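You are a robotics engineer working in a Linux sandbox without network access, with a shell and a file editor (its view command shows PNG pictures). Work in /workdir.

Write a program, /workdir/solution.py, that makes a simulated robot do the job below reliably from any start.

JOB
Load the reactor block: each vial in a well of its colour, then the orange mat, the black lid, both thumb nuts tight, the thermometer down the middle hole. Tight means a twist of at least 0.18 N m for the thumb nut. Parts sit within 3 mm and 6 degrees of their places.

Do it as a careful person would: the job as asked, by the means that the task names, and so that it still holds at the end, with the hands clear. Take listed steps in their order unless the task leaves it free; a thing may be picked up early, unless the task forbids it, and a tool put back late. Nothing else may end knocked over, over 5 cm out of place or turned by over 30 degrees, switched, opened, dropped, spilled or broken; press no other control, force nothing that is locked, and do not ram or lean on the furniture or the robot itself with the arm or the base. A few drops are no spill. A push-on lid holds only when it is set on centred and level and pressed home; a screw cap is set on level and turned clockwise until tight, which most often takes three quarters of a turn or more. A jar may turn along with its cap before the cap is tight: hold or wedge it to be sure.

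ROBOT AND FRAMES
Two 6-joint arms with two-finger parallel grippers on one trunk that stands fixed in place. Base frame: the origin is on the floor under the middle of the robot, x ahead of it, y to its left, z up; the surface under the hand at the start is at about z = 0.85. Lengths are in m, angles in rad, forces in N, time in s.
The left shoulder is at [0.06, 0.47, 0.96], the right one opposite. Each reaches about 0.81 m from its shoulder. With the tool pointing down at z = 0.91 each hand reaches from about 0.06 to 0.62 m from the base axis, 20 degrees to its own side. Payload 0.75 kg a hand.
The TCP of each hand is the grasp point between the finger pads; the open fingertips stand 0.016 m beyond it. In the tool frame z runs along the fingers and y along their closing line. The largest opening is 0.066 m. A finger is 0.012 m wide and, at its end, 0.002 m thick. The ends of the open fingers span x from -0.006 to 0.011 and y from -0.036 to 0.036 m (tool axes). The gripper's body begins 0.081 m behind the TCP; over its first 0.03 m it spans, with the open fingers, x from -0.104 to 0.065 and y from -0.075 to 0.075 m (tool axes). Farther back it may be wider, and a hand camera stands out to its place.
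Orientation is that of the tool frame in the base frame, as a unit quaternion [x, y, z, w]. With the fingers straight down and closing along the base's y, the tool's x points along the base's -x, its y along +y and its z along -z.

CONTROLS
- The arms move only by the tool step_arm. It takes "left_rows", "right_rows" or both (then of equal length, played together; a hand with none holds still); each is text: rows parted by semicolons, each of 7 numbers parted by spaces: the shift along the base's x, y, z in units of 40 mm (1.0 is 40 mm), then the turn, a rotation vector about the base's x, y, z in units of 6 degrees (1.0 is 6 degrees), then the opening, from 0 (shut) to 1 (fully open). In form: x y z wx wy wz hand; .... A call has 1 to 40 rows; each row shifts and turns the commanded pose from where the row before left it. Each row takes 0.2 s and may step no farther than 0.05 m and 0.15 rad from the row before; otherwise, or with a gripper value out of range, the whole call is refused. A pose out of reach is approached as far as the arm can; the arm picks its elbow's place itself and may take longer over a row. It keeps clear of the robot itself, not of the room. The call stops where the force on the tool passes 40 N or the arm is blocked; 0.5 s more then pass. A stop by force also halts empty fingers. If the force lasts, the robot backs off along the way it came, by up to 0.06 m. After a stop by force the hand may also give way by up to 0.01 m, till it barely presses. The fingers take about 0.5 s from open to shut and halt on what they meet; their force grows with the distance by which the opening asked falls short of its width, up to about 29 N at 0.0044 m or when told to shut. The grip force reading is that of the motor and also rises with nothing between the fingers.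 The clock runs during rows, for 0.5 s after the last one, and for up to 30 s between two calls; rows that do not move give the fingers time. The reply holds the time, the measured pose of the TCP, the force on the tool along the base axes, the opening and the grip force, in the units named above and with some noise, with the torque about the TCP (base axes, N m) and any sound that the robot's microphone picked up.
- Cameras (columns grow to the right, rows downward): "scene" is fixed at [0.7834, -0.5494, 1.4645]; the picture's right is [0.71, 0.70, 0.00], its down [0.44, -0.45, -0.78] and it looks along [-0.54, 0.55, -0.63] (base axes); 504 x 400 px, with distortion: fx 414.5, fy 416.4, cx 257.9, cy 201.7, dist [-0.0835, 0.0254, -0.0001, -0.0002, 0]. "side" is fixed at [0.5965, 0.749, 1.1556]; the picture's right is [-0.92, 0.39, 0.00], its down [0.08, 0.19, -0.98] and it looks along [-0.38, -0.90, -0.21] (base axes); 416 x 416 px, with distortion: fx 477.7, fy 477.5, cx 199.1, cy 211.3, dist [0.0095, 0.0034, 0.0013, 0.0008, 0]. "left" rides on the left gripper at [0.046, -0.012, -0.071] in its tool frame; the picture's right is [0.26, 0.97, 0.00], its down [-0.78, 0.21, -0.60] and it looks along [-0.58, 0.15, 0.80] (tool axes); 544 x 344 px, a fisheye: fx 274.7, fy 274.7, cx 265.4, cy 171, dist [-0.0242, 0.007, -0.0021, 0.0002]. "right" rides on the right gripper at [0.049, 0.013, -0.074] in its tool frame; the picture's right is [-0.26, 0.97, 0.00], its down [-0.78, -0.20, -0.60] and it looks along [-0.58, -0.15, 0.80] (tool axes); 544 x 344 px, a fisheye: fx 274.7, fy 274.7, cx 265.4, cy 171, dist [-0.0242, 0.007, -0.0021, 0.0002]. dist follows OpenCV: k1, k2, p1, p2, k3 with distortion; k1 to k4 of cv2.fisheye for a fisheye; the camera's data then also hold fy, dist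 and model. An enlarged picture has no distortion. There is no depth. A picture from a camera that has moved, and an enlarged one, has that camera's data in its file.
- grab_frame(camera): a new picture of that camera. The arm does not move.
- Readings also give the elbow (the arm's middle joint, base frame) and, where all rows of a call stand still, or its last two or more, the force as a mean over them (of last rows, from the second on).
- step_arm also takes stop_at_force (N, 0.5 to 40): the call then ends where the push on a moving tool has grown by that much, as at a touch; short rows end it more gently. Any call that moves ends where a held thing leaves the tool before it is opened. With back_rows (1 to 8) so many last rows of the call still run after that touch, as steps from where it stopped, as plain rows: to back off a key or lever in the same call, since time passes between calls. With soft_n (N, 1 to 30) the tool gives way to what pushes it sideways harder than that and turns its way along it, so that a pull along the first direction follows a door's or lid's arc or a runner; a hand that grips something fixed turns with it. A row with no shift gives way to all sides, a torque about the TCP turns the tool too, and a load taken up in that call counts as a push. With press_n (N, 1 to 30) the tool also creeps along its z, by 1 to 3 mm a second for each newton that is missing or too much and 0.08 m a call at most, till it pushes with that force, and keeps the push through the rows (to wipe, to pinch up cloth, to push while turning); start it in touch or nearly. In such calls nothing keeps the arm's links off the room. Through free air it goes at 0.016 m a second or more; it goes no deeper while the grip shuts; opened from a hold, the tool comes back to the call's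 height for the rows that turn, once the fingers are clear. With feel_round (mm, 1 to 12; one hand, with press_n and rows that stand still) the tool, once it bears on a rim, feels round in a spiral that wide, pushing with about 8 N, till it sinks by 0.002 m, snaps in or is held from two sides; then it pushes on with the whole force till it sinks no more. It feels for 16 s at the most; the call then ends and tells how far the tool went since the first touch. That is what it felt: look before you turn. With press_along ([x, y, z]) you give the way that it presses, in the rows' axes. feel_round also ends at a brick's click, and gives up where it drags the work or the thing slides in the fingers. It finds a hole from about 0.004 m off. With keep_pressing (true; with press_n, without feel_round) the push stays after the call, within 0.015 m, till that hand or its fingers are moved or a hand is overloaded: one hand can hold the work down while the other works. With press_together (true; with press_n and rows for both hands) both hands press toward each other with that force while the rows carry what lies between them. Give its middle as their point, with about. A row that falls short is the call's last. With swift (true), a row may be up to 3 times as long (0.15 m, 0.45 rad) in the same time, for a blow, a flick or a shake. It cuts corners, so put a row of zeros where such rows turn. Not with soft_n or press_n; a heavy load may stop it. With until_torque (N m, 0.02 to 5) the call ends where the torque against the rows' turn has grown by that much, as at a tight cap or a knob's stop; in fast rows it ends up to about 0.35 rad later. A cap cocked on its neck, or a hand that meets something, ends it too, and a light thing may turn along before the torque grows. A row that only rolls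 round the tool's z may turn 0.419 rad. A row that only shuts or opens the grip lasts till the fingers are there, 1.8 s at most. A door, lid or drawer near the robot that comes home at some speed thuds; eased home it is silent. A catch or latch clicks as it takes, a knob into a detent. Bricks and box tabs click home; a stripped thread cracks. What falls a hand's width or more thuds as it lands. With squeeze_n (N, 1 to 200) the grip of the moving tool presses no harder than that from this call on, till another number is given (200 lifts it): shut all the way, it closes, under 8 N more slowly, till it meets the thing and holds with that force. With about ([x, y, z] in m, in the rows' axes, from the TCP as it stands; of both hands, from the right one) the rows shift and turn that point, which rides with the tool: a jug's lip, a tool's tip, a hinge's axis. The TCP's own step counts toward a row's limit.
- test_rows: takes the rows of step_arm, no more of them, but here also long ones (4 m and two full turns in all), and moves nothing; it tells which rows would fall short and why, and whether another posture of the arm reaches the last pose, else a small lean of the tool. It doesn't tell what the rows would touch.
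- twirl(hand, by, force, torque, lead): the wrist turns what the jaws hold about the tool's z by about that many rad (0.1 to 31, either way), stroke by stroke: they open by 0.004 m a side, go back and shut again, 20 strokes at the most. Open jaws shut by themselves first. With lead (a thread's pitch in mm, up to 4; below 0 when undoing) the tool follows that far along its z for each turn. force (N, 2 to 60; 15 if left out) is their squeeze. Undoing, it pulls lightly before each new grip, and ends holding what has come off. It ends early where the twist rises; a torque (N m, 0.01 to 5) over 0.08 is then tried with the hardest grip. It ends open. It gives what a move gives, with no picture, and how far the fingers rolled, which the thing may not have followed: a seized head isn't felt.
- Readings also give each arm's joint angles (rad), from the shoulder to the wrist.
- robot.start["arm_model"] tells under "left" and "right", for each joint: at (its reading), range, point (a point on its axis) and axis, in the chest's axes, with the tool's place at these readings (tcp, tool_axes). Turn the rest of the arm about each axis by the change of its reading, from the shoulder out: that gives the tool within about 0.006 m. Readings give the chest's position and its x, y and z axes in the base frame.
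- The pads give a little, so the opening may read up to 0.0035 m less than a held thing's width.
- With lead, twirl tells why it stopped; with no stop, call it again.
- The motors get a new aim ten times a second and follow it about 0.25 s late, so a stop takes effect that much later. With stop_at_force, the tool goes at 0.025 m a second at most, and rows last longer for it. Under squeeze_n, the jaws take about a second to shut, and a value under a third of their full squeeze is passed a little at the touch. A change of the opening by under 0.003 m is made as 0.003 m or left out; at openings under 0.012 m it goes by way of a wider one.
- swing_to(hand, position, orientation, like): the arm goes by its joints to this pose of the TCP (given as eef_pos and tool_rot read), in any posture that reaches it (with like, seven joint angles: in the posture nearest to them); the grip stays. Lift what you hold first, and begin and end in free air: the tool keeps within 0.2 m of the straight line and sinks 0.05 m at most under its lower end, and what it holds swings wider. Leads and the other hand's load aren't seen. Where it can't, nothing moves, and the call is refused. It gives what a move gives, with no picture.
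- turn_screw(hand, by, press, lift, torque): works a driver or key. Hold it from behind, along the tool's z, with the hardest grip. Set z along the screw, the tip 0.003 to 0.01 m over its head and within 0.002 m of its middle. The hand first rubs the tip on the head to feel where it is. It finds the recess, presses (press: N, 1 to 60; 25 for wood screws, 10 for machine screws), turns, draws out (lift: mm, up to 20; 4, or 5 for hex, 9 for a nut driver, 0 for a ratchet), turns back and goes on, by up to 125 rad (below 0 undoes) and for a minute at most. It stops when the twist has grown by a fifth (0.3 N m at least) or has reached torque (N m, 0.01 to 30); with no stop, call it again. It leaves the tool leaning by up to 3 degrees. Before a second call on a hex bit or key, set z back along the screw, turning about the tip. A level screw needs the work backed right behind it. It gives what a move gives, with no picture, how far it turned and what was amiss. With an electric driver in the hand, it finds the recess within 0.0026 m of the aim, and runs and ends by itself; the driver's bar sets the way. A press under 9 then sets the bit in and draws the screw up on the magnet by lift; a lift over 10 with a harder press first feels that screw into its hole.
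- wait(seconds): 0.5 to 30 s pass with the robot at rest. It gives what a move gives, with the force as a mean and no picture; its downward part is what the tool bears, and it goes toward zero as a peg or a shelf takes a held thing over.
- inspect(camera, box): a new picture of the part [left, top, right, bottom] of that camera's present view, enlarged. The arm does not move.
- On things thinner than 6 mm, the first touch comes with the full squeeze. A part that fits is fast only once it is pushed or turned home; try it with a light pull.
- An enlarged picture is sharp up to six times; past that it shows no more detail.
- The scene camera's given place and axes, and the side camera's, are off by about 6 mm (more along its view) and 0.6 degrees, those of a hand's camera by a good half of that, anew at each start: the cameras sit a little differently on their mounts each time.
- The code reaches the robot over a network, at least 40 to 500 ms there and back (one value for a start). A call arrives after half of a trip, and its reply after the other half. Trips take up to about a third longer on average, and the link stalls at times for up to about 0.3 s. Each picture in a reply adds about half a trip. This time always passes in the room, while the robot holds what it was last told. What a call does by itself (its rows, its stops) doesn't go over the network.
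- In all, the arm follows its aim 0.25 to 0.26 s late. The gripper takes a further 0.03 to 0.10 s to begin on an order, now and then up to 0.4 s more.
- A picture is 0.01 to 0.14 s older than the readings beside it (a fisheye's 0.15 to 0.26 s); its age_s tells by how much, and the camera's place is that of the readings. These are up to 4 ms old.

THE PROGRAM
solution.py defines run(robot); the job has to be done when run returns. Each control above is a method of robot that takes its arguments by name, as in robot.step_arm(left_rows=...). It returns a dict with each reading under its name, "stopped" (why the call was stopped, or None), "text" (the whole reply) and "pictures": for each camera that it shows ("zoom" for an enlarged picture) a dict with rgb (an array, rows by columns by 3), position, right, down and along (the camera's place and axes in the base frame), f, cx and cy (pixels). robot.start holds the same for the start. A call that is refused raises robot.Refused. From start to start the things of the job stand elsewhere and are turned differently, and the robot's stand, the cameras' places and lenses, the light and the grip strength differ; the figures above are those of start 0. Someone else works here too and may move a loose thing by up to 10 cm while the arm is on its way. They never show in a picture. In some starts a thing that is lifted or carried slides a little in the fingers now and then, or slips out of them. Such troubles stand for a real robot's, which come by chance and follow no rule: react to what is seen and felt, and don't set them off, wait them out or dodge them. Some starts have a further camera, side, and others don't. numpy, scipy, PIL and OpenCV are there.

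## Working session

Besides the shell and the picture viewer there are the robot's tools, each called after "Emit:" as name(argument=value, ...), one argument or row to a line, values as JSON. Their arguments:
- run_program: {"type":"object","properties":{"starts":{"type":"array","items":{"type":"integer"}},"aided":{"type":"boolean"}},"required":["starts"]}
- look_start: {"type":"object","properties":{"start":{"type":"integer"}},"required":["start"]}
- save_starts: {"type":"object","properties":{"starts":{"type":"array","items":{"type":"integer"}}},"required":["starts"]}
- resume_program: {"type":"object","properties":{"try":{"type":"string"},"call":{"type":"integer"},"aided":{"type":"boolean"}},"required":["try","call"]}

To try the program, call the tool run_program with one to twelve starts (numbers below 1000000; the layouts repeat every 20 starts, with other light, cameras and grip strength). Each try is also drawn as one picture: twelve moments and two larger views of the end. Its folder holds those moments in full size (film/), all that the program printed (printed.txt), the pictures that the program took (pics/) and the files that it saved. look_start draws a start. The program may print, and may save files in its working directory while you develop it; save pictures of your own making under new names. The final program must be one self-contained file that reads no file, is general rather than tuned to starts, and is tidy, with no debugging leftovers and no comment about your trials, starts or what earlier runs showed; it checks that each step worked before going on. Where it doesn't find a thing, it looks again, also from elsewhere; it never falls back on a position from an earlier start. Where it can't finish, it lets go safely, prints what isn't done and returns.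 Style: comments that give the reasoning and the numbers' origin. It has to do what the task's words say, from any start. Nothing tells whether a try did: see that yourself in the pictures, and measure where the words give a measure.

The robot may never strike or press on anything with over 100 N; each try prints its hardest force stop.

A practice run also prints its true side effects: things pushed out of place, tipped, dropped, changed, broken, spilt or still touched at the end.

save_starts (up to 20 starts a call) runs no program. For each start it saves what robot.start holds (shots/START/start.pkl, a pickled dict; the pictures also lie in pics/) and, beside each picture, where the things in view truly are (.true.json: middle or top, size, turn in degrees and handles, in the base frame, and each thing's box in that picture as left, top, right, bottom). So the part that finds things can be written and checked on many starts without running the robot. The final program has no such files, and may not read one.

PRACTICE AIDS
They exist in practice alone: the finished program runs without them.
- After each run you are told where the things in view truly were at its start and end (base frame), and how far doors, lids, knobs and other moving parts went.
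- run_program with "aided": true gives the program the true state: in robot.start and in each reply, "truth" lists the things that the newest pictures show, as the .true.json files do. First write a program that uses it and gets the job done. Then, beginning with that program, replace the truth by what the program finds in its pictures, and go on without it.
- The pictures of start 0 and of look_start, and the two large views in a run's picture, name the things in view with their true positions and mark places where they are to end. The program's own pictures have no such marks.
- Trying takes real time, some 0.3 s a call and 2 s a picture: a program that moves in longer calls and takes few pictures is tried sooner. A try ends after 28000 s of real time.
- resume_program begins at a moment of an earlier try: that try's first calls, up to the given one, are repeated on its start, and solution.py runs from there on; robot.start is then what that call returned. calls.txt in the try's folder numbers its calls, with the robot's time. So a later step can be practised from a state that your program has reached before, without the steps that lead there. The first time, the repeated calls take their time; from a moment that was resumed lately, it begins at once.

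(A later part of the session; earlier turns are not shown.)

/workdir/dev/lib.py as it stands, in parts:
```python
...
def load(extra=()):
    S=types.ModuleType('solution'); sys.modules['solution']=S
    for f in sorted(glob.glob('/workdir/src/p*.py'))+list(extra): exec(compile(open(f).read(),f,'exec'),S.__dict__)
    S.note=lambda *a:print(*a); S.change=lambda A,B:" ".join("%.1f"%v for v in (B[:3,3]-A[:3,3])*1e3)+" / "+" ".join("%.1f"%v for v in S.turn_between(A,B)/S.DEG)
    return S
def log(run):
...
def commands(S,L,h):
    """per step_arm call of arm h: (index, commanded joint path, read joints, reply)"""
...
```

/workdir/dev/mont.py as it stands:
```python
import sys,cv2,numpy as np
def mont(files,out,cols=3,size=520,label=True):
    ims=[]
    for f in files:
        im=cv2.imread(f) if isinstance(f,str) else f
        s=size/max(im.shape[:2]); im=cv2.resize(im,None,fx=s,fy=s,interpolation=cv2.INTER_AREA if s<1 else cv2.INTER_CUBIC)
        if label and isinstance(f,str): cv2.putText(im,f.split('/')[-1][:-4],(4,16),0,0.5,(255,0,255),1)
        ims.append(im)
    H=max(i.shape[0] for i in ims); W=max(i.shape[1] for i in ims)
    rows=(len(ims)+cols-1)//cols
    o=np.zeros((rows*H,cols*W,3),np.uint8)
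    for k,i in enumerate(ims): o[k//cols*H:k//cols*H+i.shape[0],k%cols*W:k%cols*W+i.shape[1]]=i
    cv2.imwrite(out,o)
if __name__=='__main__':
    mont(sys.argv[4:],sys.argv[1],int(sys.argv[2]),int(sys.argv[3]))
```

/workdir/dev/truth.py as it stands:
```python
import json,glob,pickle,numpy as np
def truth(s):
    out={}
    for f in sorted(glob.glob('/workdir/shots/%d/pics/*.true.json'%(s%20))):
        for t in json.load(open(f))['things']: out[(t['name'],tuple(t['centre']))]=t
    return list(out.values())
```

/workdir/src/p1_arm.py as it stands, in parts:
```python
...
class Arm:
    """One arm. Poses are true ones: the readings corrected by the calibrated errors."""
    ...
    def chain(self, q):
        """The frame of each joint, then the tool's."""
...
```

```bash
cd /workdir; cat src/p4_things.py src/p6_plan.py src/p7_handle.py src/p8_job.py
```

```text
# ---------------------------------------------------------------- the things
# All sizes were measured in enlarged pictures. A loose thing's origin is the middle of its
# underside, with z up as it is to sit on the block.

COLOURS = ("red", "yellow", "green", "blue", "purple")
BLOCK_TOP, RACK_TOP = 0.8843, 0.868
STUD_TOP = 0.933


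def prism(T, half_length, half_width, top, radius=0.0):
    """An obstacle: a rounded rectangle about T's origin that stands up to the height `top`."""
    return [T[0, 3], T[1, 3], np.arctan2(T[1, 0], T[0, 0]), half_length, half_width, radius, top]


def gap(points, prisms):
    """How far each point is from the nearest prism. Heights are surer than places, and count double."""
    x, y, heading, half_length, half_width, radius, top = np.transpose(prisms)
    d = ((points[..., :2] @ [1, 1j])[..., None] - x - 1j * y) * np.exp(-1j * heading)
    a, b = abs(d.real) - half_length, abs(d.imag) - half_width
    aside = np.hypot(a.clip(0), b.clip(0)) + np.maximum(a, b).clip(None, 0) - radius
    return np.maximum(aside, 2 * (points[..., 2:] - top)).min(-1)


def box_outline(eye, half_length, half_width, height, feature):
    """The silhouette of a box seen from above: its lower edges where the eye sees a side, else the upper."""
    edges = []
    for out, along, half, span in ((X, Y, half_length, half_width), (Y, X, half_width, half_length)):
        for sign in (-1, 1):
            middle = sign * half * out + (0 if sign * eye @ out > half else height) * Z
            edges.append(segment(middle - span * along, middle + span * along, sign * out, int(span / (3 * MM))))
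    return np.vstack(edges), feature


class Block(Grid):
    pitch, height, lengthwise = 30 * MM, BLOCK_TOP, Y
    radius, inside, feature = 12.6 * MM, 9.4 * MM, staticmethod(vividness)  # the coloured rings
    studs = np.array([[-89 * MM, 0, 0], [89 * MM, 0, 0]])
    colours = None

    def outline(self, eye):
        if self.colours is None:
            return super().outline(eye)
        return [(circle(self.radius, 0, mark[:2]), tint(colour)) for mark, colour in zip(self.marks, self.colours)]

    def read_colours(self, pictures):
        """Notes the colour of each well's ring."""
        rings = carry(self.pose, [circle(11 * MM, 0, mark[:2])[:, :3] for mark in self.marks])
        votes = sum(np.array([(tint(c)(p.sample(p.project(rings))) * p.shows(rings)).sum(1) for c in COLOURS]) for p in pictures)
        self.colours = [COLOURS[k] for k in votes.argmax(0)]

    def prisms(self):
        return [prism(self.pose, 104 * MM, 29 * MM, BLOCK_TOP),
                *(prism(self.pose @ pose(stud), 0, 0, STUD_TOP, 4 * MM) for stud in self.studs)]


class Rack(Grid):
    pitch, height, lengthwise = 42 * MM, RACK_TOP, X
    radius, inside, feature = 7.55 * MM, 0, staticmethod(darkness)  # the holes
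    tube = np.array([84 * MM, 63 * MM, 0])  # holds the thermometer; two short pegs stand in line with it

    def prisms(self):
        return [prism(self.pose @ pose(21.5 * MM * Y), 104 * MM, 61.5 * MM, RACK_TOP),
                prism(self.pose @ pose(self.tube), 0, 0, 0.925, 6 * MM),
                *(prism(self.pose @ pose(self.tube * [k, 1, 0]), 0, 0, RACK_TOP + 10 * MM, 3 * MM) for k in (-1, 0))]


class Round:
    """A thing made of cylinders (radius, from, to), pinched across its axis at `grip_height`."""
    spins = turns(Z, np.arange(0, 360, 15) * DEG)
    doubt = np.array([3 * MM, 3 * MM, 1.5 * MM, 2 * DEG, 2 * DEG, 0.01 * DEG])
    pose = None

    def __init__(self):
        self.hull = np.vstack([circle(r, z, count=12)[:, :3] for r, *ends in self.solids for z in ends])
        self.width = 2 * max(r for r, _, _ in self.solids)
        self.opening = self.width + 11 * MM
        self.grasps = np.array([tool_pose(self.grip_height * Z, 0, lean * DEG) @ pose(-PAD) for lean in range(-170, 181, 10)])
        self.awkward = np.zeros(len(self.grasps))

    def prisms(self):
        axis = self.pose[:3, 2]
        lying, out = norm(axis[:2]), []
        for r, low, high in self.solids:
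            T = pose(carry(self.pose, (low + high) / 2 * Z), np.arctan2(axis[1], axis[0]) * Z)
            half = (high - low) / 2
            out.append(prism(T, half * lying, r * lying, T[2, 3] + half * abs(axis[2]) + r * lying, r * abs(axis[2])))
        return out


def body(thing, above=0.0):
    """Points round the part of a thing that stands over this height."""
    return np.maximum(carry(thing.pose, thing.hull), [-9, -9, above])


def axis_pose(at, axis):
    """The pose of a round thing with its z along `axis` and its y level."""
    axis = unit(np.asarray(axis, float))
    heading = np.arctan2(axis[1], axis[0])
    return pose(at, heading * Z) @ pose(turn=np.arccos(axis[2]) * Y)


class Vial(Round):
    solids = [(7.5 * MM, 0, 45 * MM)]
    grip_height, rise, squeeze = 37 * MM, 40 * MM, 20
    label = (7.7 * MM, 13.5 * MM, 41.5 * MM)

    def __init__(self, colour):
        super().__init__()
        self.colour, self.name = colour, colour + " vial"

    def outline(self, eye):
        r, low, high = self.label
        curves = flanks(eye, r, low + MM, high - MM), near_arc(eye, r, low, -1), near_arc(eye, r, high, 1)
        return [(np.vstack(curves), tint(self.colour))]


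class Nut(Round):
    name = "thumb nut"
    solids = [(7.7 * MM, 0, 5 * MM), (13.4 * MM, 5 * MM, 16 * MM)]
    grip_height, rise, squeeze = 9 * MM, 30 * MM, 30

    def outline(self, eye):
        rim, collar, low, high = 13.05 * MM, 7.7 * MM, 4.8 * MM, 16 * MM
        steep = abs(unit(eye - 8 * MM * Z)[2])
        curves = [(flanks(eye, rim, low, high, int(2 + 10 * (1 - steep**2))), None)]
        if eye[2] > high:
            curves += [(circle(rim, high, count=36), None), (near_arc(eye, rim, low, -1), None)]
        elif eye[2] < 0:
            curves += [(circle(rim, low, count=36), None), (near_arc(eye, rim, high, 1), None), (circle(collar), None)]
        else:
            curves += [(np.vstack([near_arc(eye, rim, low, -1), near_arc(eye, rim, high, 1), near_arc(eye, collar, 0, -1)]), None)]
        if steep > 0.4:
            curves.append((circle(3.3 * MM, high * (eye[2] > 0), count=16), darkness))
        return curves


class Thermometer(Round):
    name = "thermometer"
    solids = [(2 * MM, 0, 55 * MM), (13.5 * MM, 55 * MM, 69 * MM)]
    grip_height, rise, squeeze = 61 * MM, 64 * MM, 30

    def outline(self, eye):
        head = np.vstack([flanks(eye, 13.5 * MM, 57 * MM, 66 * MM, 6), near_arc(eye, 13.5 * MM, 55.5 * MM, -1)])
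        dial = circle(12.15 * MM, 69 * MM, count=36) if eye[2] > 80 * MM else near_arc(eye, 12.15 * MM, 69 * MM, -1)
        return [(head, None), (dial, lightness)]


class Plate:
    """The mat or the lid: a hole for each stud and one in the middle. It is pinched across its
    width, at or near the middle, with the tips `bite` over its underside."""
    spins = turns(Z, [0, np.pi])
    width, opening, rise = 58 * MM, FULL_OPENING, 42 * MM
    doubt = np.array([3 * MM, 3 * MM, MM, 0.5 * DEG, 0.5 * DEG, 2 * DEG])
    pose = None

    def __init__(self, name, thickness, feature, bites, squeeze):
        self.name, self.thickness, self.feature, self.squeeze = name, thickness, feature, squeeze
        self.hull = np.array(list(itertools.product((-104 * MM, 0, 104 * MM), (-29 * MM, 29 * MM), (0, thickness))))
        choices = list(itertools.product(bites, (0, 15, 30), range(0, 51, 5)))
        self.grasps = np.array([tool_pose([-back * MM, 0, bite + 2 * MM], 0, lean * DEG) @ pose(-PAD) for bite, back, lean in choices])
        self.awkward = np.array([(bite != bites[0]) + back / 20 for bite, back, _ in choices])

    def outline(self, eye):
        holes = np.vstack([circle(3.45 * MM, self.thickness, (x * MM, 0), 12) for x in (-89, 89)])
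        return [box_outline(eye, 104 * MM, 29 * MM, self.thickness, self.feature), (holes, darkness)]

    def prisms(self):
        return [prism(self.pose, 104 * MM, 29 * MM, carry(self.pose, self.hull)[:, 2].max())]


# ---------------------------------------------------------------- choosing grasps

def hand_costs(arm, thing, at, grasps, obstacles, clutter):
    """For each grasp of a thing that rests at pose `at`: what it costs this arm, and the tool's
    pose. Leaning costs, and so does nearness to obstacles and joint limits; 1 is a little awkward."""
    tools = at @ thing.spins @ grasps[:, None]
    lean, roll = np.arccos(np.clip(-tools[..., 2, 2], -1, 1)), abs(tools[..., 2, 1])
    room = np.minimum(arm.room(tools), arm.room(shifted(tools, thing.rise * Z)))
    cost = (lean / (25 * DEG)) ** 2 + (1 - room / 0.4).clip(0) ** 2 + (roll / 0.1) ** 2
    cost[(room < 0.02) | (lean > 56 * DEG) | (roll > 0.3)] = np.inf
    points = hand_points(thing.opening)
    near = [p for p in obstacles if gap(at[:3, 3] * [1, 1, 0], [p]) < 0.2]
    for index in map(tuple, np.argwhere(np.isfinite(cost))):
        hand = carry(tools[index], points)
        clear = gap(hand[hand[:, 2] < max(SAFE_HEIGHT, hand[:, 2].min() + MM)], near).min()
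        cost[index] += np.inf if clear < MM else (3 * MM / clear) ** 2 + (1 - gap(hand, clutter).min() / 0.01).clip(0)
    best = np.arange(len(tools)), cost.argmin(1)
    return cost[best], tools[best]


class Bench:
    """What is known of the bench, and the ways to carry a thing across it."""

    def __init__(self, arms):
        self.arms = arms
        self.block, self.rack = Block(), Rack()
        self.vials = [Vial(colour) for colour in COLOURS * 2]
        self.mat = Plate("orange mat", 5 * MM, tint("orange"), (-2 * MM, 1.2 * MM), 20)
        self.lid = Plate("black lid", 10 * MM, darkness, (3 * MM,), 30)
        self.nuts, self.thermometer = [Nut(), Nut()], Thermometer()
        self.things = [*self.vials, self.mat, self.lid, *self.nuts, self.thermometer]
        self.supports = []  # the low bars that the mat and lid lay on
        self.placed = set()

    def obstacles(self, but):
        things = [p for thing in self.things if thing is not but and thing.pose is not None for p in thing.prisms()]
        return [prism(np.eye(4), 9, 9, BENCH), *self.block.prisms(), *self.rack.prisms(), *self.supports, *things]

    def clutter(self):
        """Other lab ware stands behind the rack: racks of tubes, and a tall pipette stand on the left."""
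        return [prism(self.rack.pose @ pose([0.67, 0, 0]), 0.5, 1, 0.985), prism(self.rack.pose @ pose([0.66, 0.6, 0]), 0.5, 0.5, 2)]

    def costs(self, arm, thing, at, grasps):
        return hand_costs(arm, thing, at, grasps, self.obstacles(thing), self.clutter())

    def rests(self, thing):
        """Poses in which a round thing can be set down for a new grip: on free patches of the
        bench or of the rack's top, upright; a nut that is upside down also goes on its side."""
        on_bench = np.mgrid[-130:131:10, -400:201:10, 0:1].reshape(3, -1).T * MM + (BENCH - RACK_TOP) * Z
        on_rack = MM * np.array([[x, y, 0] for x in (-63, -21, 21, 63) for y in (0, 45)])
        poses = []
        for spots in carry(self.rack.pose, on_rack), carry(self.rack.pose, on_bench):
            clear = gap(spots, [p for p in self.obstacles(thing) if p[-1] > spots[0, 2] + MM])
            while clear.max() > thing.width / 2 + 12 * MM:
                spot = spots[np.argmax(clear.clip(0, 0.04) - 0.01 * norm(spots - self.block.pose[:3, 3]))]
                poses.append(pose(spot))
                clear[norm(spots - spot) < 0.04] = 0
        if thing.pose[2, 2] < -0.5:
            sides = turns(Z, np.arange(0, 360, 90) * DEG) @ axis_pose([-thing.grip_height, 0, thing.width / 2], X)
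            poses = [T @ side for T in poses if T[2, 3] < BENCH + MM for side in sides] + poses
        return poses

    def route(self, thing, goals, care):
        """The first leg of the easiest way to any of the goals: an arm, its pose for the pick and
        where it takes the thing. `care` weighs how awkward the hand is at the goal."""
        places, tables = [thing.pose, *goals], []
        for more in ([], self.rests(thing) if isinstance(thing, (Vial, Nut)) else []):
            places += more
            tables += [[self.costs(arm, thing, at, thing.grasps) for arm in self.arms] for at in places[len(tables):]]
            cost = np.array([[c + thing.awkward / 2 for c, _ in table] for table in tables])
            cost[1:len(goals) + 1] *= care
            legs = cost[:, None] + cost + 4  # each grip is a risk of its own
            leg = legs.min((2, 3))
            leg[:, 0] = np.inf
            left = np.array([0 if 0 < k <= len(goals) else np.inf for k in range(len(places))])
            for _ in range(4):
                left = np.minimum(left, (leg + left).min(1))
            if left[0] < 9:  # no way by a second grip could be much better
                break
        if np.isinf(left[0]):
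            raise Trouble(f"no hand can take the {thing.name} there")
        to = np.argmin(leg[0] + left)
        a, grasp = np.unravel_index(legs[0, to].argmin(), cost.shape[1:])
        note("route", thing.name, self.arms[a].side, "to", "goal" if to <= len(goals) else places[to][:3, 3].round(3), "cost", round(left[0], 1), cost[0, a, grasp].round(1), cost[to, a, grasp].round(1), "lean", [round(np.degrees(np.arccos(min(1, -tables[k][a][1][grasp][2, 2])))) for k in (0, to)])  # DEV
        return self.arms[a], tables[0][a][1][grasp], places[to]


# ---------------------------------------------------------------- picking up and setting down

FIRST_LOOK = (6 * MM, 3 * MM, 1.5 * MM, 0.7 * MM)  # how far off edges are sought, round by round


class Hands(Bench):
    """Moves things. Each move is aimed by a fresh picture, as they may shift or slide in the fingers."""
    working = None

    def use(self, arm):
        """Only one arm is over the bench at a time; the other waits beside its shoulder."""
        for other in self.arms:
            if other is not arm and self.working is not arm:
                other.swing(tool_pose([0.22, 0.52 * np.sign(other.shoulder[1]), 1.08], 0))
        self.working = arm

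    def check(self, arm, thing, below=0.0):
        """Looks closely where a thing should be, and notes where it is."""
        picture = arm.look(body(thing)).without(below=below)
        T, support = fit(thing.outline, thing.pose, [picture], thing.doubt, FIRST_LOOK)
        note("check", thing.name, round(support, 2), change(thing.pose, T))  # DEV
        if support < 0.45:
            raise Trouble(f"the {thing.name} isn't where it was")
        thing.pose = T

    def measure_load(self, arm, picture):
        """Notes how the load sits in the fingers."""
        thing = arm.load
        doubt = np.r_[[2 * MM] * 3, 3 * DEG, 3 * DEG, thing.doubt[5]]
        T, support = fit(thing.outline, picture.tool @ arm.held, [picture], doubt, FIRST_LOOK)
        note("load", thing.name, round(support, 2), change(arm.held, inverse(picture.tool) @ T), "pad", (carry(inverse(T) @ picture.tool, PAD) * 1e3).round(1))  # DEV
        if support < 0.45:
            raise Trouble(f"the {thing.name} has shifted in the fingers")
        thing.pose, arm.held = T, inverse(picture.tool) @ T

    def look_at_load(self, arm):
        self.measure_load(arm, arm.look(carry(arm.tool @ arm.held, arm.load.hull)))

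    def pick(self, arm, thing, T):
        self.use(arm)
        grasp = inverse(thing.pose) @ T
        arm.opening = thing.opening
        arm.swing(shifted(T, thing.rise * Z))
        self.check(arm, thing)
        T = thing.pose @ grasp
        arm.settle(shifted(T, 16 * MM * Z), within=MM)
        if arm.lower(T) > 3 * MM:
            raise Trouble(f"the fingers met something beside the {thing.name}")
        arm.settle(T, within=0.7 * MM)
        arm.grip(0, squeeze_n=thing.squeeze)
        note("grip", thing.name, arm.read("gripper_width"), arm.read("grip_force"), change(T, arm.tool))  # DEV
        if abs(arm.read("gripper_width") + 1.5 * MM - thing.width) > 3.5 * MM:  # the pads give up to 3.5 mm
            raise Trouble(f"the fingers missed the {thing.name}")
        arm.load, arm.held = thing, inverse(arm.tool) @ thing.pose
        arm.line(shifted(arm.tool, thing.rise * Z), 12 * MM)
        self.look_at_load(arm)

    def turned_to_hand(self, arm, goal):
        """The goal, turned about its z so that the hand, as it holds the thing, is best placed."""
        cost, tools = self.costs(arm, arm.load, goal, inverse(arm.held)[None])
        if np.isinf(cost[0]):
            raise Trouble(f"the {arm.load.name} can't be set there with this grip")
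        return tools[0] @ arm.held

    def release(self, arm):
        thing = arm.load
        thing.pose, arm.load = arm.tool @ arm.held, None
        arm.grip(thing.opening)
        arm.line(shifted(arm.tool, 30 * MM * Z), 10 * MM)

    def set_down(self, arm, rest):
        """Stands the load on a flat place. The last 2 mm of the way are more than is there, to make sure of the touch."""
        thing, rest = arm.load, self.turned_to_hand(arm, rest)
        arm.swing(shifted(rest, 20 * MM * Z) @ inverse(arm.held))
        self.look_at_load(arm)
        lag = arm.lower(shifted(rest, -1.5 * MM * Z) @ inverse(arm.held), 5 * MM)
        note("set down", round(lag * 1e3, 1), change(rest, arm.tool @ arm.held))  # DEV
        self.release(arm)
        thing.pose = rest
        self.check(arm, thing)

    def fetch(self, thing, goals, care=1):
        """Gets a thing into a hand that can take it to one of the goals, setting it down
        in between if need be. Gives that arm and the goal's index."""
        for _ in range(5):
            arm, T, to = self.route(thing, goals, care)
            self.pick(arm, thing, T)
            for index, goal in enumerate(goals):
                if to is goal:
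                    return arm, index
            self.set_down(arm, to)
        raise Trouble(f"the {thing.name} doesn't get any nearer")

    def thread(self, arm, goal, way, sight, depth):
        """Brings the load to `goal`, given in the block's axes, where the last `way` metres lead into
        a hole or over a stud. `sight` measures the load and gives the block's pose. If the
        first `depth` metres lag, it has landed on the rim: then it lifts and aims again."""
        for attempt in range(4):
            seat = sight() @ goal
            T = seat @ inverse(arm.held)
            arm.settle(shifted(T, (way + 2 * MM) * Z), arm.held[:3, 3])
            note("aim", change(shifted(seat, (way + 2 * MM) * Z), arm.tool @ arm.held))  # DEV
            lag = arm.lower(shifted(arm.tool, -(2 * MM + depth) * Z), 2 * MM)
            note("lag", round(lag * 1e3, 1), change(shifted(seat, (way - depth) * Z), arm.tool @ arm.held), arm.read("wrist_force"))  # DEV
            if lag < 0.4 * depth:
                lag = arm.lower(T, 4 * MM)
                note("home", round(lag * 1e3, 1), change(seat, arm.tool @ arm.held), arm.read("wrist_force"))  # DEV
                if lag < 3 * MM:
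                    return seat
            arm.line(shifted(T, (way + 4 * MM) * Z), 6 * MM)
        raise Trouble(f"the {arm.load.name} doesn't go in")


# ---------------------------------------------------------------- the job

WELL_DEPTH = 30 * MM


class Job(Hands):
    def survey(self):
        """Takes the pictures that calibrate the arms and show the whole bench."""
        grids, pictures = (self.block, self.rack), []
        for k, arm in enumerate(self.arms):
            self.use(arm)
            for other, shift, heading, lean, roll, distance in SURVEY:
                grid, mirror = grids[(k + other) % 2], 1 - 2 * k
                middle = [0.42, 0.13 if grid is self.rack else -0.13, grid.height] if grid.pose is None else grid.pose[:3, 3]
                T = view_pose(arm, np.add(middle, [*shift, 0]), mirror * heading * DEG, lean * DEG, mirror * roll * DEG, distance)
                if T is not None:
                    arm.swing(T)
                    pictures.append(arm.look())
                for grid in grids:
                    if grid.pose is None:
                        grid.search(pictures[-1:])
        if not calibrate(self.arms, grids, pictures):
            raise Trouble("the pictures don't agree on the block and the rack")
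        self.block.read_colours(pictures)
        return pictures

    def sight_block(self, arm, near):
        """Measures the load and the block in one picture, so that the arm's errors drop out."""
        rings = carry(self.block.pose, self.block.marks)
        rings = rings[np.argsort(norm(rings - near))[:6]]
        picture = arm.look(np.vstack([rings, carry(arm.tool @ arm.held, arm.load.hull)]))
        self.measure_load(arm, picture)
        picture = picture.without(body(arm.load), *(body(vial, BLOCK_TOP) for vial in self.placed))
        T, support = fit(self.block.outline, self.block.pose, [picture], [3 * MM] * 3 + [0.5 * DEG] * 2 + [DEG], FIRST_LOOK)
        note("block", round(support, 2), change(self.block.pose, T))  # DEV
        if support < 0.5:
            raise Trouble("the block isn't where it was")
        return T

    def load_vial(self, vial):
        wells = [k for k, colour in enumerate(self.block.colours) if colour == vial.colour and k not in self.filled]
        goals = [self.block.pose @ pose(self.block.marks[k] - WELL_DEPTH * Z) for k in wells]
        arm, index = self.fetch(vial, goals, 3)
        goal = self.turned_to_hand(arm, goals[index])
        arm.swing(shifted(goal, (WELL_DEPTH + 20 * MM) * Z) @ inverse(arm.held))
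        arm.settle(shifted(goal, (WELL_DEPTH + 5 * MM) * Z) @ inverse(arm.held), arm.held[:3, 3], 2 * MM)
        self.thread(arm, inverse(self.block.pose) @ goal, WELL_DEPTH, lambda: self.sight_block(arm, goal[:3, 3]), 6 * MM)
        self.release(arm)
        vial.pose = goal
        self.check(arm, vial, BLOCK_TOP + MM)
        self.placed.add(vial)
        self.filled.add(wells[index])
```

```bash
cd /workdir; cat dev/tail.py dev/e7.py dev/e8.py dev/lib.py dev/c9.py dev/build.sh
```

```text
# ======== dev harness (not part of the final program) ========
import pickle as _pickle, time as _time, traceback as _tb, sys as _sys, types as _types, io as _io
_SPY=[None]
def note(*a):
    s=_SPY[0]
    with open('notes.txt','a') as f: print('%d %d'%(s.base+len(s.log)-1,s.now),*a,file=f)
def change(A,B):
    return ' '.join('%.1f'%v for v in (B[:3,3]-A[:3,3])*1e3)+' / '+' '.join('%.1f'%v for v in turn_between(A,B)/DEG)
class Spy:
    def __init__(s, robot):
        s._r = robot; s.Refused = robot.Refused; s.start = robot.start; s.log = [('start', {}, s._strip(robot.start))]; s.base=0; s.now=0
    def _strip(s, r):
        r = dict(r); r['pictures'] = {k: {a: b for a, b in p.items() if a != 'rgb'} for k, p in r.get('pictures', {}).items()}; return r
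    def __getattr__(s, name):
        f = getattr(s._r, name)
        def call(**k):
            t = _time.time(); r = f(**k); e = s._strip(r); e['real'] = _time.time() - t; s.log.append((name, k, e)); s.now=r.get('time',s.now); return r
        return call
    def save(s): _pickle.dump(s.log, open('log.pkl', 'wb'))
def state_of(job):
    arms=[{k:(job.things.index(v) if k=='load' and v else v) for k,v in vars(a).items() if k not in('robot',)} for a in job.arms]
    for a in arms: a['reply']=_SPY[0]._strip(a['reply'])
    return dict(arms=arms,poses=[t.pose for t in job.things],block=job.block.pose,colours=job.block.colours,rack=job.rack.pose,supports=job.supports,
        placed=[job.things.index(t) for t in job.placed],filled=job.filled,working=job.arms.index(job.working),call=_SPY[0].base+len(_SPY[0].log)-1,extra=getattr(job,'extra',None))
def checkpoint(job,name):
    st=state_of(job); _pickle.dump(st,open('cp_%s.pkl'%name,'wb')); note('CHECKPOINT',name)
def restore(robot,st):
    arms=[Arm.__new__(Arm) for _ in range(2)]; job=Job(arms)
    for a,d in zip(arms,st['arms']):
        vars(a).update(d); a.robot=robot
        if a.load is not None: a.load=job.things[a.load]
    for t,T in zip(job.things,st['poses']): t.pose=T
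    job.block.pose,job.block.colours,job.rack.pose,job.supports,job.filled=st['block'],st['colours'],st['rack'],st['supports'],st['filled']
    job.placed={job.things[k] for k in st['placed']}; job.working=arms[st['working']]; job.extra=st['extra']
    if _SPY[0]: _SPY[0].base=st['call']
    return job
_run = run
def run(robot):
    spy = _SPY[0] = Spy(robot)
    try: _run(spy)
    except Exception: note(_tb.format_exc()); print(_tb.format_exc()[-300:])
    finally: spy.save()
def from_truth(job,robot):
    TT={}
    for n,k,r in robot.log:
        for t in r.get('truth') or []: TT[(t['name'],round(t['centre'][0],2),round(t['centre'][1],2))]=t
    TT=list(TT.values()); D={t['name']:np.array(t['centre']) for t in TT}
    W=level_pose(np.array([D['reactor block'],D['thermometer']-[.084,.063,0]]),np.array([job.block.pose[:2,3],job.rack.pose[:2,3]]),0)
    free=list(job.things)
    for t in TT:
        nm=t['name']; c=np.array(t['centre']); yaw=t['yaw']*DEG
        for th in free:
            if th.name==nm or (nm,th.name) in(('seal mat','orange mat'),('reactor lid','black lid')):
                h=t['size'][2]
                T=pose(c,yaw*Z) if isinstance(th,Plate) else axis_pose(c,pose(turn=yaw*Z)[:3,:3]@pose(turn=t['tilt']*DEG*Y)[:3,2])
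                th.pose=W@T@pose([0,0,-h/2]); th.pose[2,3]+=.0005*(round(h*1000)%2); free.remove(th); break
def run(robot):
    job=Job([Arm(robot,'right'),Arm(robot,'left')]); job.filled=set()
    job.survey(); from_truth(job,robot); checkpoint(job,'survey')
    for v in sorted(job.vials,key=lambda v:v.pose[1,3]):
        job.load_vial(v); checkpoint(job,'v%d'%len(job.placed))
    print('done')
def run(robot):
    a=Arm(robot,'right'); T={t['name']:t for t in robot.start['truth']}
    r={-0.184:.44,-0.171:.53,-0.164:.565}[T['reactor block']['centre'][1]]
    a.swing(tool_pose([.06+r*.75,-.47+r*.66,.975],.6)); a.rest(); c=a.aim.copy(); E=np.eye(6)*1e-3; M=[]
    def go(tag,path): a.send(list(path)); M.append((tag,len(robot.log)-1))
    for k in list(range(1,17))+list(range(15,-1,-1)): go('A',[c+E[4]*k])
    rng=np.random.default_rng(1); W=E[3]+E[4]
    for k in range(8):
        o=c+E[3]*rng.uniform(12,25)+E[4]*rng.uniform(12,25); t=c+E[3]*rng.uniform(-2,2)+E[4]*rng.uniform(-2,2)
        go('B1',[o,o,t]); go('B3',[o,o,*np.linspace(o,t,5)[1:]])
    for k in range(10):
        t=c+E[3]*rng.uniform(-4,4)+E[4]*rng.uniform(-4,4)
        go('C',[t+W*v for v in (14,-12,10,-8,7,-6,5,-4,3,-2,0)])
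    for k in range(10):
        t=c+E[3]*rng.uniform(-4,4)+E[4]*rng.uniform(-4,4)
        go('C2',[t+W*v for v in (10,10,-8,-8,6,6,-5,-5,4,4,-3,-3,0)])
    for k in range(4):
        go('D+',[t+E[1]*v for v in (12,18,24,30)]); go('D-',[t+E[1]*v for v in (0,-12,-12,0)])
    D=np.array([2.5,11,9,4,4,3])*1e-3
    for k in range(10):
        t=c+rng.uniform(-6,6,6)*1e-3
        go('F',[t+D*v for v in (2.5,-2.2,2,-1.8,1.6,-1.4,1.3,-1.2,1.1,-1,.9,-.8,.6,-.4,0)])
    for k in range(8):
        t=c+rng.uniform(-6,6,6)*1e-3; o=t+np.array([10,-30,-30,15,15,10])*1e-3
        go('G',[o,o,*np.linspace(o,t,4)[1:]])
    _pickle.dump(M,open('marks.pkl','wb')); print(c.round(2))
import sys,os,pickle,glob,types,time
sys.path[:0]=['/workdir','/workdir/dev']
import numpy as np,cv2
from mont import mont
from truth import truth
np.set_printoptions(precision=2,suppress=True,linewidth=200)
def load(extra=()):
    S=types.ModuleType('solution'); sys.modules['solution']=S
    for f in sorted(glob.glob('/workdir/src/p*.py'))+list(extra): exec(compile(open(f).read(),f,'exec'),S.__dict__)
    S.note=lambda *a:print(*a); S.change=lambda A,B:" ".join("%.1f"%v for v in (B[:3,3]-A[:3,3])*1e3)+" / "+" ".join("%.1f"%v for v in S.turn_between(A,B)/S.DEG)
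    return S
def log(run):
    d='/workdir/runs/'+run; L=pickle.load(open(d+'/log.pkl','rb'))
    F=iter(sorted((f for f in glob.glob(d+'/pics/*.png') if '/000_' not in f),key=lambda f:int(os.path.basename(f).split('_')[0])))
    for i,(n,k,r) in enumerate(L):
        for c,p in r['pictures'].items():
            f='%s/pics/000_%s.png'%(d,c) if i==0 else next(F,'')
            p['file']=f
            if os.path.exists(f): p['rgb']=cv2.imread(f)[...,::-1].copy()
    return L
def pictures(S,run):
    L=log(run); rob=types.SimpleNamespace(start=L[0][2]); arms={h:S.Arm(rob,h) for h in('left','right')}; out=[]
    for i,(n,k,r) in enumerate(L):
        if 'left_eef_pos' in r:
            for a in arms.values(): a.reply=r
        for c,p in r['pictures'].items():
            h=k.get('camera',c)
            if h in arms: P=S.Picture(arms[h],p); P.i=i; out.append(P)
    return arms,out
def bgr(P): return np.ascontiguousarray(np.clip(P if isinstance(P,np.ndarray) else P.rgb,0,255).astype(np.uint8)[...,::-1])
def dots(im,uv,col=(255,0,255),s=1,r=1):
    for u in np.reshape(uv,(-1,2)):
        if np.all(np.abs(u)<5000): cv2.circle(im,tuple(int(v) for v in np.round(((u+.5)*s-.5)*8)),int(r*8),col,-1,cv2.LINE_AA,3)
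    return im
def calibrated(S,run):
    arms,P=pictures(S,run); C=pickle.load(open('/workdir/runs/%s/cal.pkl'%run,'rb'))
    arms['right'].errors,arms['left'].errors=C['err']; P=[p for p in P if p.i>0]
    for p in P: p.locate()
    return arms,P,C
def to_cal(S,C):
    T={t['name']:np.array(t['centre']) for t in C['truth']}
    return S.level_pose(np.array([T['reactor block'],T['thermometer']-[.084,.063,0]]),np.array([C['G'][0][:2,3],C['G'][1][:2,3]]),0)
def commands(S,L,h):
    """per step_arm call of arm h: (index, commanded joint path, read joints, reply)"""
    a=S.Arm(types.SimpleNamespace(start=L[0][2]),h); T=S.tool_pose(L[0][2][h+'_eef_pos'],0); out=[]
    for i,(n,k,r) in enumerate(L):
        if h+'_rows' in k:
            path=[]
            for row in k[h+'_rows'].split(';'):
                v=np.array(row.split(),float); p=T[:3,3]+v[:3]*.04; T=S.pose(turn=v[3:6]*6*S.DEG)@T; T[:3,3]=p; path.append(a.solve(T))
            a.reply=r; out.append((i,np.array(path),a.solve(a.read_pose()),r))
    return out
from lib import *
S=load(); np.set_printoptions(precision=1,suppress=True,linewidth=200)
L=log(sys.argv[1]); h=sys.argv[2]; C=commands(S,L,h); lo,hi=map(int,sys.argv[3:5])
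f=lambda v:' '.join('%4.0f'%x for x in v*1e3); J=[0,1,3,4,5,6]
sg=None
for (i0,p0,q0,r0),(i,p,q,r) in zip(C,C[1:]):
    j=np.array(r[h+'_joint angles'])[J]; j0=np.array(r0[h+'_joint angles'])[J]
    if i==lo: print('q',q.round(3).tolist(),j.tolist()); off=j-q
    if lo<=i<=hi: print(i,len(p),'| ld',f(p[-2 if len(p)>1 else 0]-p[-1]),'| dc',f(p[-1]-p0[-1]),'| dj',f(j-j0),'| c-j',f(p[-1]-j+off),'| q-j',f(q-j+off),'| dp',(np.subtract(r[h+'_eef_pos'],r0[h+'_eef_pos'])*1e3))
#!/bin/sh
# usage: build.sh [extra dev files]; "final" = no harness
cd /workdir
if [ "$1" = final ]; then cat src/p*.py | grep -v '# DEV$' > solution.py; else cat src/p*.py "$@" dev/tail.py > solution.py; fi
python3 -c "import ast;ast.parse(open('/workdir/solution.py').read())"
```

```bash
cd /workdir/dev; cat > d1.py <<'E'
from lib import *
S=load()
run=sys.argv[1]; tags=sys.argv[2].split(',')
L=log(run); h='right'; C=commands(S,L,h); M=dict((i,t) for t,i in pickle.load(open('/workdir/runs/%s/marks.pkl'%run,'rb')))
f=lambda v:' '.join('%5.1f'%x for x in v*1e3); J=[0,1,3,4,5,6]; sg=np.array([-1,1,1,-1,1,-1])
a=S.Arm(types.SimpleNamespace(start=L[0][2]),h)
first=True
for (i0,p0,q0,r0),(i,p,q,r) in zip(C,C[1:]):
    if i not in M: continue
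    j=np.array(r[h+'_joint angles'])[J]*sg
    if first: c=p0[-1]; jj=np.array(r0[h+'_joint angles'])[J]*sg; P0=np.array(r0[h+'_eef_pos']); Pc=a.chain(c)[-1][:3,3]; first=False; print('c',c,'j',jj,'q0',q0)
    if M[i] in tags: print('%-3s'%M[i],'cmd',f(p[-1]-c),'| j-cmd',f(j-jj-(p[-1]-c)),'| pos err',f(np.array(r[h+'_eef_pos'])-P0-(a.chain(p[-1])[-1][:3,3]-Pc)))
E
python3 d1.py 012_start60 A,B1,B3,C,C2,D+,D-,F,G
```

```text
c [0.72 0.29 1.47 0.   1.38 0.12] j [-0.72  0.3   1.46 -0.    1.39 -0.12] q0 [0.72 0.3  1.46 0.   1.39 0.12]
A   cmd  -0.0   0.0  -0.0   0.0   1.0  -0.0 | j-cmd   0.0  -0.0   0.0  -0.0  -1.0   0.0 | pos err   0.2   0.1   0.0
A   cmd  -0.0   0.0  -0.0   0.0   2.0  -0.0 | j-cmd   0.0  -0.0   0.0  -0.0  -2.0   0.0 | pos err   0.3   0.2   0.1
A   cmd  -0.0   0.0  -0.0   0.0   3.0  -0.0 | j-cmd   0.0  -0.0   0.0  -0.0  -3.0   0.0 | pos err   0.5   0.3   0.1
A   cmd  -0.0   0.0  -0.0   0.0   4.0  -0.0 | j-cmd   0.0  -0.0   0.0  -0.0  -4.0   0.0 | pos err   0.6   0.4   0.1
A   cmd  -0.0   0.0   0.0   0.0   5.0  -0.0 | j-cmd   0.0  -0.0  -0.0  -0.0  -5.0   0.0 | pos err   0.8   0.6   0.1
A   cmd  -0.0  -0.0   0.0   0.0   6.0  -0.0 | j-cmd   0.0   0.0   2.0  -0.0  -8.0   0.0 | pos err   1.0   0.7  -0.1
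A   cmd  -0.0  -0.0   0.0   0.0   7.0  -0.0 | j-cmd   0.0   0.0   2.0  -0.0  -9.0   0.0 | pos err   1.2   0.7  -0.2
A   cmd  -0.0  -0.0   0.0   0.0   8.0  -0.0 | j-cmd   0.0   0.0   2.0   1.0  -6.0   0.0 | pos err   0.9   0.3  -0.2
A   cmd  -0.0  -0.0   0.0   0.0   9.0  -0.0 | j-cmd   0.0   0.0   2.0   1.0  -7.0   0.0 | pos err   1.1   0.4  -0.1
A   cmd   0.0  -0.0   0.0   0.0  10.0   0.0 | j-cmd  -0.0   0.0   2.0   1.0  -8.0  -0.0 | pos err   1.2   0.4  -0.1
A   cmd   0.0  -0.0   0.0   0.0  11.0   0.0 | j-cmd  -0.0   0.0   2.0   1.0  -9.0  -0.0 | pos err   1.3   0.5  -0.1
A   cmd   0.0  -0.0   0.0   0.0  12.0   0.0 | j-cmd  -0.0  -1.0   2.0   1.0 -10.0  -0.0 | pos err   1.4   0.7  -0.1
A   cmd   0.0  -0.0   0.0   0.0  13.0   0.0 | j-cmd  -0.0  -1.0   2.0   1.0 -11.0  -0.0 | pos err   1.5   0.7  -0.1
A   cmd   0.0  -0.0   0.0   0.0  14.0   0.0 | j-cmd  -0.0  -1.0   4.0   3.0 -12.0  -0.0 | pos err   1.6   0.7  -0.2
A   cmd   0.0  -0.0   0.0   0.0  15.0   0.0 | j-cmd  -0.0  -1.0   4.0   3.0 -13.0  -0.0 | pos err   1.7   0.8  -0.2
A   cmd   0.0  -0.0   0.0   0.0  16.0   0.0 | j-cmd  -0.0  -1.0   4.0   3.0 -14.0  -0.0 | pos err   1.7   0.9  -0.3
A   cmd   0.0  -0.0   0.0   0.0  15.0   0.0 | j-cmd  -0.0  -1.0   4.0   3.0 -13.0  -0.0 | pos err   1.5   0.7  -0.3
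A   cmd   0.0  -0.0   0.0   0.0  14.0   0.0 | j-cmd  -0.0  -1.0   5.0   3.0 -12.0  -0.0 | pos err   1.4   0.5  -0.3
A   cmd   0.0  -0.0   0.0   0.0  13.0   0.0 | j-cmd  -0.0  -1.0   5.0   3.0 -11.0  -0.0 | pos err   1.2   0.4  -0.4
A   cmd   0.0  -0.0   0.0   0.0  12.0   0.0 | j-cmd  -0.0  -1.0   5.0   3.0 -10.0  -0.0 | pos err   0.9   0.2  -0.4
A   cmd   0.0  -0.0   0.0   0.0  11.0   0.0 | j-cmd  -0.0  -1.0   5.0   3.0  -8.0  -0.0 | pos err   0.7  -0.1  -0.3
A   cmd   0.0  -0.0   0.0   0.0  10.0   0.0 | j-cmd  -0.0  -1.0   5.0   3.0  -7.0  -0.0 | pos err   0.5  -0.2  -0.2
A   cmd  -0.0  -0.0   0.0   0.0   9.0  -0.0 | j-cmd   0.0  -1.0   5.0   3.0  -6.0   0.0 | pos err   0.4  -0.3  -0.2
A   cmd  -0.0  -0.0   0.0   0.0   8.0  -0.0 | j-cmd   0.0  -1.0   5.0   3.0  -5.0   0.0 | pos err   0.2  -0.4  -0.1
A   cmd  -0.0  -0.0   0.0   0.0   7.0  -0.0 | j-cmd   0.0  -1.0   5.0   3.0  -4.0   0.0 | pos err   0.2  -0.6  -0.1
A   cmd  -0.0  -0.0   0.0   0.0   6.0  -0.0 | j-cmd   0.0  -1.0   4.0   3.0  -3.0   0.0 | pos err   0.0  -0.7   0.0
A   cmd  -0.0   0.0   0.0   0.0   5.0  -0.0 | j-cmd   0.0  -1.0   4.0   3.0  -2.0   0.0 | pos err  -0.0  -0.7   0.1
A   cmd  -0.0   0.0  -0.0   0.0   4.0  -0.0 | j-cmd   0.0  -1.0   4.0   3.0  -1.0   0.0 | pos err  -0.1  -0.9   0.2
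A   cmd  -0.0   0.0  -0.0   0.0   3.0  -0.0 | j-cmd   0.0  -1.0   4.0   3.0  -1.0   0.0 | pos err  -0.3  -1.0   0.4
A   cmd  -0.0   0.0  -0.0   0.0   2.0  -0.0 | j-cmd   0.0  -1.0   4.0   3.0  -2.0   0.0 | pos err  -0.1  -0.8   0.4
A   cmd  -0.0   0.0  -0.0   0.0   1.0  -0.0 | j-cmd   0.0  -1.0   4.0   3.0  -1.0   0.0 | pos err  -0.2  -1.0   0.4
A   cmd   0.0   0.0  -0.0   0.0   0.0   0.0 | j-cmd   0.0  -1.0   4.0   3.0  -0.0  -0.0 | pos err  -0.3  -1.1   0.5
B1  cmd  -0.0   0.0   0.0  -1.4   1.8  -0.0 | j-cmd   2.0  -1.0   4.0   2.4   0.2  -1.0 | pos err  -0.7  -0.9   0.6
B3  cmd   0.0   0.0   0.0  -1.4   1.8   0.0 | j-cmd   2.0  -3.0   4.0  -2.6  -3.8  -1.0 | pos err  -0.4   0.6   0.5
B1  cmd   0.0   0.0   0.0   1.3  -0.4   0.0 | j-cmd   2.0  -3.0   4.0  -5.3   0.4  -1.0 | pos err  -0.8  -0.5   0.5
B3  cmd   0.0  -0.0   0.0   1.3  -0.4   0.0 | j-cmd   2.0  -3.0   4.0  -5.3   3.4  -1.0 | pos err  -1.2  -0.7   0.4
B1  cmd   0.0   0.0   0.0   1.0   0.1   0.0 | j-cmd   2.0  -3.0   2.0  -5.0   2.9  -1.0 | pos err  -1.0  -0.6   0.5
B3  cmd   0.0   0.0   0.0   1.0   0.1   0.0 | j-cmd   2.0  -3.0   2.0  -1.0  -4.1  -1.0 | pos err   0.7  -0.5   0.7
B1  cmd   0.0   0.0   0.0  -0.8  -0.2   0.0 | j-cmd   2.0  -3.0   4.0   1.8   0.2  -0.0 | pos err  -0.3  -1.1   0.6
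B3  cmd   0.0   0.0  -0.0  -0.8  -0.2   0.0 | j-cmd   2.0  -3.0   4.0  -5.2   3.2   2.0 | pos err  -1.4  -0.6   0.6
B1  cmd   0.0   0.0  -0.0  -1.2  -1.0   0.0 | j-cmd   2.0  -3.0   2.0  -0.8   4.0  -3.0 | pos err  -1.2  -1.5   0.7
B3  cmd   0.0   0.0   0.0  -1.2  -1.0   0.0 | j-cmd   2.0  -3.0   2.0   1.2   1.0  -3.0 | pos err  -0.5  -0.9   0.8
B1  cmd   0.0  -0.0   0.0  -0.1   1.9   0.0 | j-cmd   2.0  -3.0   2.0  -1.9   0.1  -0.0 | pos err  -0.3  -0.8   0.8
B3  cmd  -0.0  -0.0   0.0  -0.1   1.9   0.0 | j-cmd   2.0  -3.0   2.0   0.1   1.1  -0.0 | pos err  -0.3  -1.1   0.7
B1  cmd   0.0  -0.0   0.0   0.2  -0.9   0.0 | j-cmd   2.0  -3.0   4.0  -6.2  -4.1  -0.0 | pos err  -0.0   0.3   0.8
B3  cmd   0.0  -0.0   0.0   0.2  -0.9   0.0 | j-cmd   2.0  -3.0   4.0  -2.2   0.9  -1.0 | pos err  -0.7  -1.0   0.7
B1  cmd   0.0  -0.0   0.0   0.1  -1.5   0.0 | j-cmd   2.0  -3.0   4.0  -0.1   1.5  -1.0 | pos err  -0.5  -1.3   0.7
B3  cmd  -0.0   0.0  -0.0   0.1  -1.5   0.0 | j-cmd   2.0  -3.0   5.0  -0.1  -2.5  -1.0 | pos err  -0.0  -1.1   0.4
C   cmd  -0.0   0.0  -0.0   1.0   2.2   0.0 | j-cmd   2.0  -3.0   5.0   0.0  -6.2  -1.0 | pos err   0.8  -1.0   0.4
C   cmd  -0.0   0.0  -0.0   0.9   3.3   0.0 | j-cmd   2.0  -3.0   7.0   0.1  -3.3  -1.0 | pos err   0.3  -1.6   0.3
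C   cmd   0.0   0.0  -0.0  -3.7   0.2   0.0 | j-cmd   2.0  -5.0   7.0   4.7  -5.2  -1.0 | pos err  -0.2  -0.6   0.0
C   cmd   0.0   0.0  -0.0  -0.3  -3.5   0.0 | j-cmd   2.0  -5.0   7.0   0.3  -3.5  -1.0 | pos err  -0.4  -1.2   0.1
C   cmd   0.0  -0.0  -0.0   1.1   2.8   0.0 | j-cmd   2.0  -5.0  11.0  -3.1  -9.8  -1.0 | pos err  -0.3  -1.1  -0.6
C   cmd   0.0  -0.0   0.0   0.7  -1.9   0.0 | j-cmd   2.0  -5.0  12.0  -2.7  -9.1  -1.0 | pos err  -0.9  -1.7  -0.6
C   cmd   0.0  -0.0   0.0   2.7   0.1   0.0 | j-cmd   4.0  -5.0  12.0  -6.7  -5.1  -1.0 | pos err  -1.0  -2.0  -0.5
C   cmd   0.0  -0.0   0.0   0.1   2.0   0.0 | j-cmd   4.0  -7.0  12.0  -2.1  -7.0  -1.0 | pos err  -1.0  -1.5  -0.4
C   cmd   0.0  -0.0   0.0  -2.8   2.6   0.0 | j-cmd   2.0  -7.0  12.0   5.8  -7.6  -3.0 | pos err  -0.7  -1.7  -0.3
C   cmd   0.0  -0.0   0.0   1.5   2.3   0.0 | j-cmd   2.0  -7.0  12.0  -3.5  -7.3  -3.0 | pos err  -0.8  -1.9  -0.5
C2  cmd   0.0  -0.0   0.0  -2.5   2.4   0.0 | j-cmd   2.0  -7.0  14.0   5.5  -9.4  -3.0 | pos err  -0.6  -1.7  -0.8
C2  cmd   0.0  -0.0   0.0  -2.5  -3.4   0.0 | j-cmd   2.0  -8.0  14.0   5.5  -8.6  -1.0 | pos err  -1.1  -2.2  -0.6
C2  cmd   0.0  -0.0   0.0   2.8   2.9   0.0 | j-cmd   4.0  -8.0  14.0  -2.8  -6.9   2.0 | pos err  -0.8  -3.0  -0.3
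C2  cmd   0.0  -0.0   0.0   3.0  -0.2   0.0 | j-cmd   4.0  -8.0  14.0  -3.0  -6.8   2.0 | pos err  -0.5  -2.9  -0.1
C2  cmd   0.0  -0.0   0.0  -1.8  -4.0   0.0 | j-cmd   4.0  -8.0  14.0   6.8  -7.0   2.0 | pos err  -0.4  -3.1   0.1
C2  cmd   0.0  -0.0   0.0   1.2   1.7   0.0 | j-cmd   4.0  -8.0  14.0  -0.2  -5.7   4.0 | pos err  -0.6  -3.3   0.2
C2  cmd   0.0   0.0   0.0   2.7  -1.8   0.0 | j-cmd   6.0  -8.0  14.0  -2.7  -7.2  -0.0 | pos err  -0.3  -3.1   0.3
C2  cmd   0.0   0.0   0.0  -2.3   1.1   0.0 | j-cmd   6.0  -8.0  12.0   3.3  -8.1   2.0 | pos err  -0.2  -2.4   0.6
C2  cmd   0.0   0.0   0.0   2.4   3.7   0.0 | j-cmd   6.0  -8.0  12.0  -6.4 -12.7   4.0 | pos err   0.2  -2.0   0.6
C2  cmd   0.0  -0.0   0.0  -2.8  -0.2   0.0 | j-cmd   6.0 -10.0  14.0   7.8  -4.8   4.0 | pos err  -0.6  -3.6   0.6
D+  cmd   0.0  30.0   0.0  -2.8  -0.2   0.0 | j-cmd   6.0 -23.0  14.0   3.8  -6.8   6.0 | pos err  -0.3  -3.0   6.2
D-  cmd   0.0  -0.0   0.0  -2.8  -0.2   0.0 | j-cmd   7.0  -5.0  14.0   3.8  -6.8   7.0 | pos err  -0.2  -3.2  -1.7
D+  cmd   0.0  30.0   0.0  -2.8  -0.2   0.0 | j-cmd   7.0 -24.0  14.0   5.8  -8.8   7.0 | pos err   0.3  -3.5   6.8
D-  cmd   0.0  -0.0   0.0  -2.8  -0.2   0.0 | j-cmd   7.0  -7.0  14.0   3.8  -4.8   7.0 | pos err  -0.2  -3.9  -1.4
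D+  cmd   0.0  30.0   0.0  -2.8  -0.2   0.0 | j-cmd   7.0 -21.0  14.0   5.8  -4.8   7.0 | pos err  -0.3  -3.9   5.5
D-  cmd   0.0  -0.0   0.0  -2.8  -0.2   0.0 | j-cmd   7.0  -3.0  14.0   5.8  -4.8   7.0 | pos err   0.1  -4.1  -2.3
D+  cmd   0.0  30.0   0.0  -2.8  -0.2   0.0 | j-cmd   7.0 -24.0  14.0   5.8  -6.8   4.0 | pos err  -0.0  -3.8   6.7
D-  cmd   0.0  -0.0   0.0  -2.8  -0.2   0.0 | j-cmd   7.0  -3.0  16.0   5.8  -4.8   2.0 | pos err  -0.4  -4.3  -3.3
F   cmd   4.7  -0.9   1.1  -5.7   2.1   5.0 | j-cmd  -2.7  -4.1  16.9  10.7  -6.1  -6.0 | pos err  -0.6  -4.3  -2.7
F   cmd   3.9   4.6   1.9  -3.0   3.2  -3.5 | j-cmd   0.1  -9.6  16.1   6.0  -1.2   7.5 | pos err  -1.2  -4.3   0.0
F   cmd   4.0  -5.3   3.9  -4.0  -1.5  -2.2 | j-cmd  -2.0  -8.7  14.1   9.0  -3.5   6.2 | pos err  -0.3  -4.1  -0.2
F   cmd   2.3  -3.9  -1.2  -5.9  -2.9  -0.9 | j-cmd   1.7  -8.1  19.2  11.9  -4.1   2.9 | pos err  -1.3  -4.8  -1.9
F   cmd  -4.7   1.6  -1.4   2.7   1.8  -0.8 | j-cmd  17.7  -9.6  10.4  -6.7  -5.8   7.8 | pos err   0.5  -3.5   1.6
F   cmd   4.4   1.6   3.7  -1.9   0.5  -3.6 | j-cmd  -0.4  -6.6  19.3   2.9  -5.5  14.6 | pos err  -0.6  -4.8  -2.3
F   cmd   6.0  -3.1  -2.9  -5.1  -2.9   3.2 | j-cmd  -4.0  -4.9  14.9  10.1  -2.1  -4.2 | pos err  -0.4  -4.5  -1.4
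F   cmd   2.4  -4.5  -1.5  -0.9   2.0  -0.5 | j-cmd   3.6  -3.5  10.5   0.9  -4.0   0.5 | pos err   0.4  -4.0  -0.8
F   cmd   1.0   4.1   2.7  -1.6  -0.6  -1.6 | j-cmd   5.0 -12.1  16.3   2.6  -3.4   7.6 | pos err  -0.9  -4.4   1.1
F   cmd  -4.7  -3.6  -2.6  -2.2  -2.3   0.9 | j-cmd  15.7  -8.4  11.6   5.2  -6.7  -0.9 | pos err   0.2  -3.1   0.4
G   cmd   5.7   3.3   3.5   3.1   1.2   5.0 | j-cmd  -6.7 -20.3   3.5  -7.1   0.8 -12.0 | pos err  -0.0  -1.8   8.3
G   cmd   2.3  -0.0  -5.1  -0.1  -3.5  -4.4 | j-cmd   1.7 -22.0  10.1  -3.9  -3.5   8.4 | pos err  -0.7  -2.3   7.0
G   cmd   0.1   3.4  -2.4   3.2   0.3  -4.2 | j-cmd   5.9 -22.4   7.4  -7.2  -5.3  10.2 | pos err  -0.2  -2.2   7.4
G   cmd   5.6  -1.2  -2.4   4.2  -4.5   2.8 | j-cmd  -5.6 -20.8   4.4 -10.2  -2.5  -3.8 | pos err   0.1  -1.9   7.7
G   cmd  -3.7  -1.3  -3.2   4.1  -1.3   5.7 | j-cmd  14.7 -20.7   7.2 -11.1  -2.7  -6.7 | pos err   0.0  -2.3   7.6
G   cmd   1.5   2.3   0.3  -2.3  -1.3   5.3 | j-cmd   4.5 -21.3   6.7   3.3  -3.7 -10.3 | pos err   0.5  -2.7   7.7
G   cmd  -3.6   5.9   3.1  -1.7   1.7  -1.4 | j-cmd  10.6 -15.9   0.9   1.7   1.3  -1.6 | pos err   0.1  -0.7   7.6
G   cmd  -1.4   0.0  -5.8  -0.1   5.6  -2.6 | j-cmd   7.4 -20.0   3.8  -1.9  -0.6   2.6 | pos err   0.1  -1.7   8.2
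```

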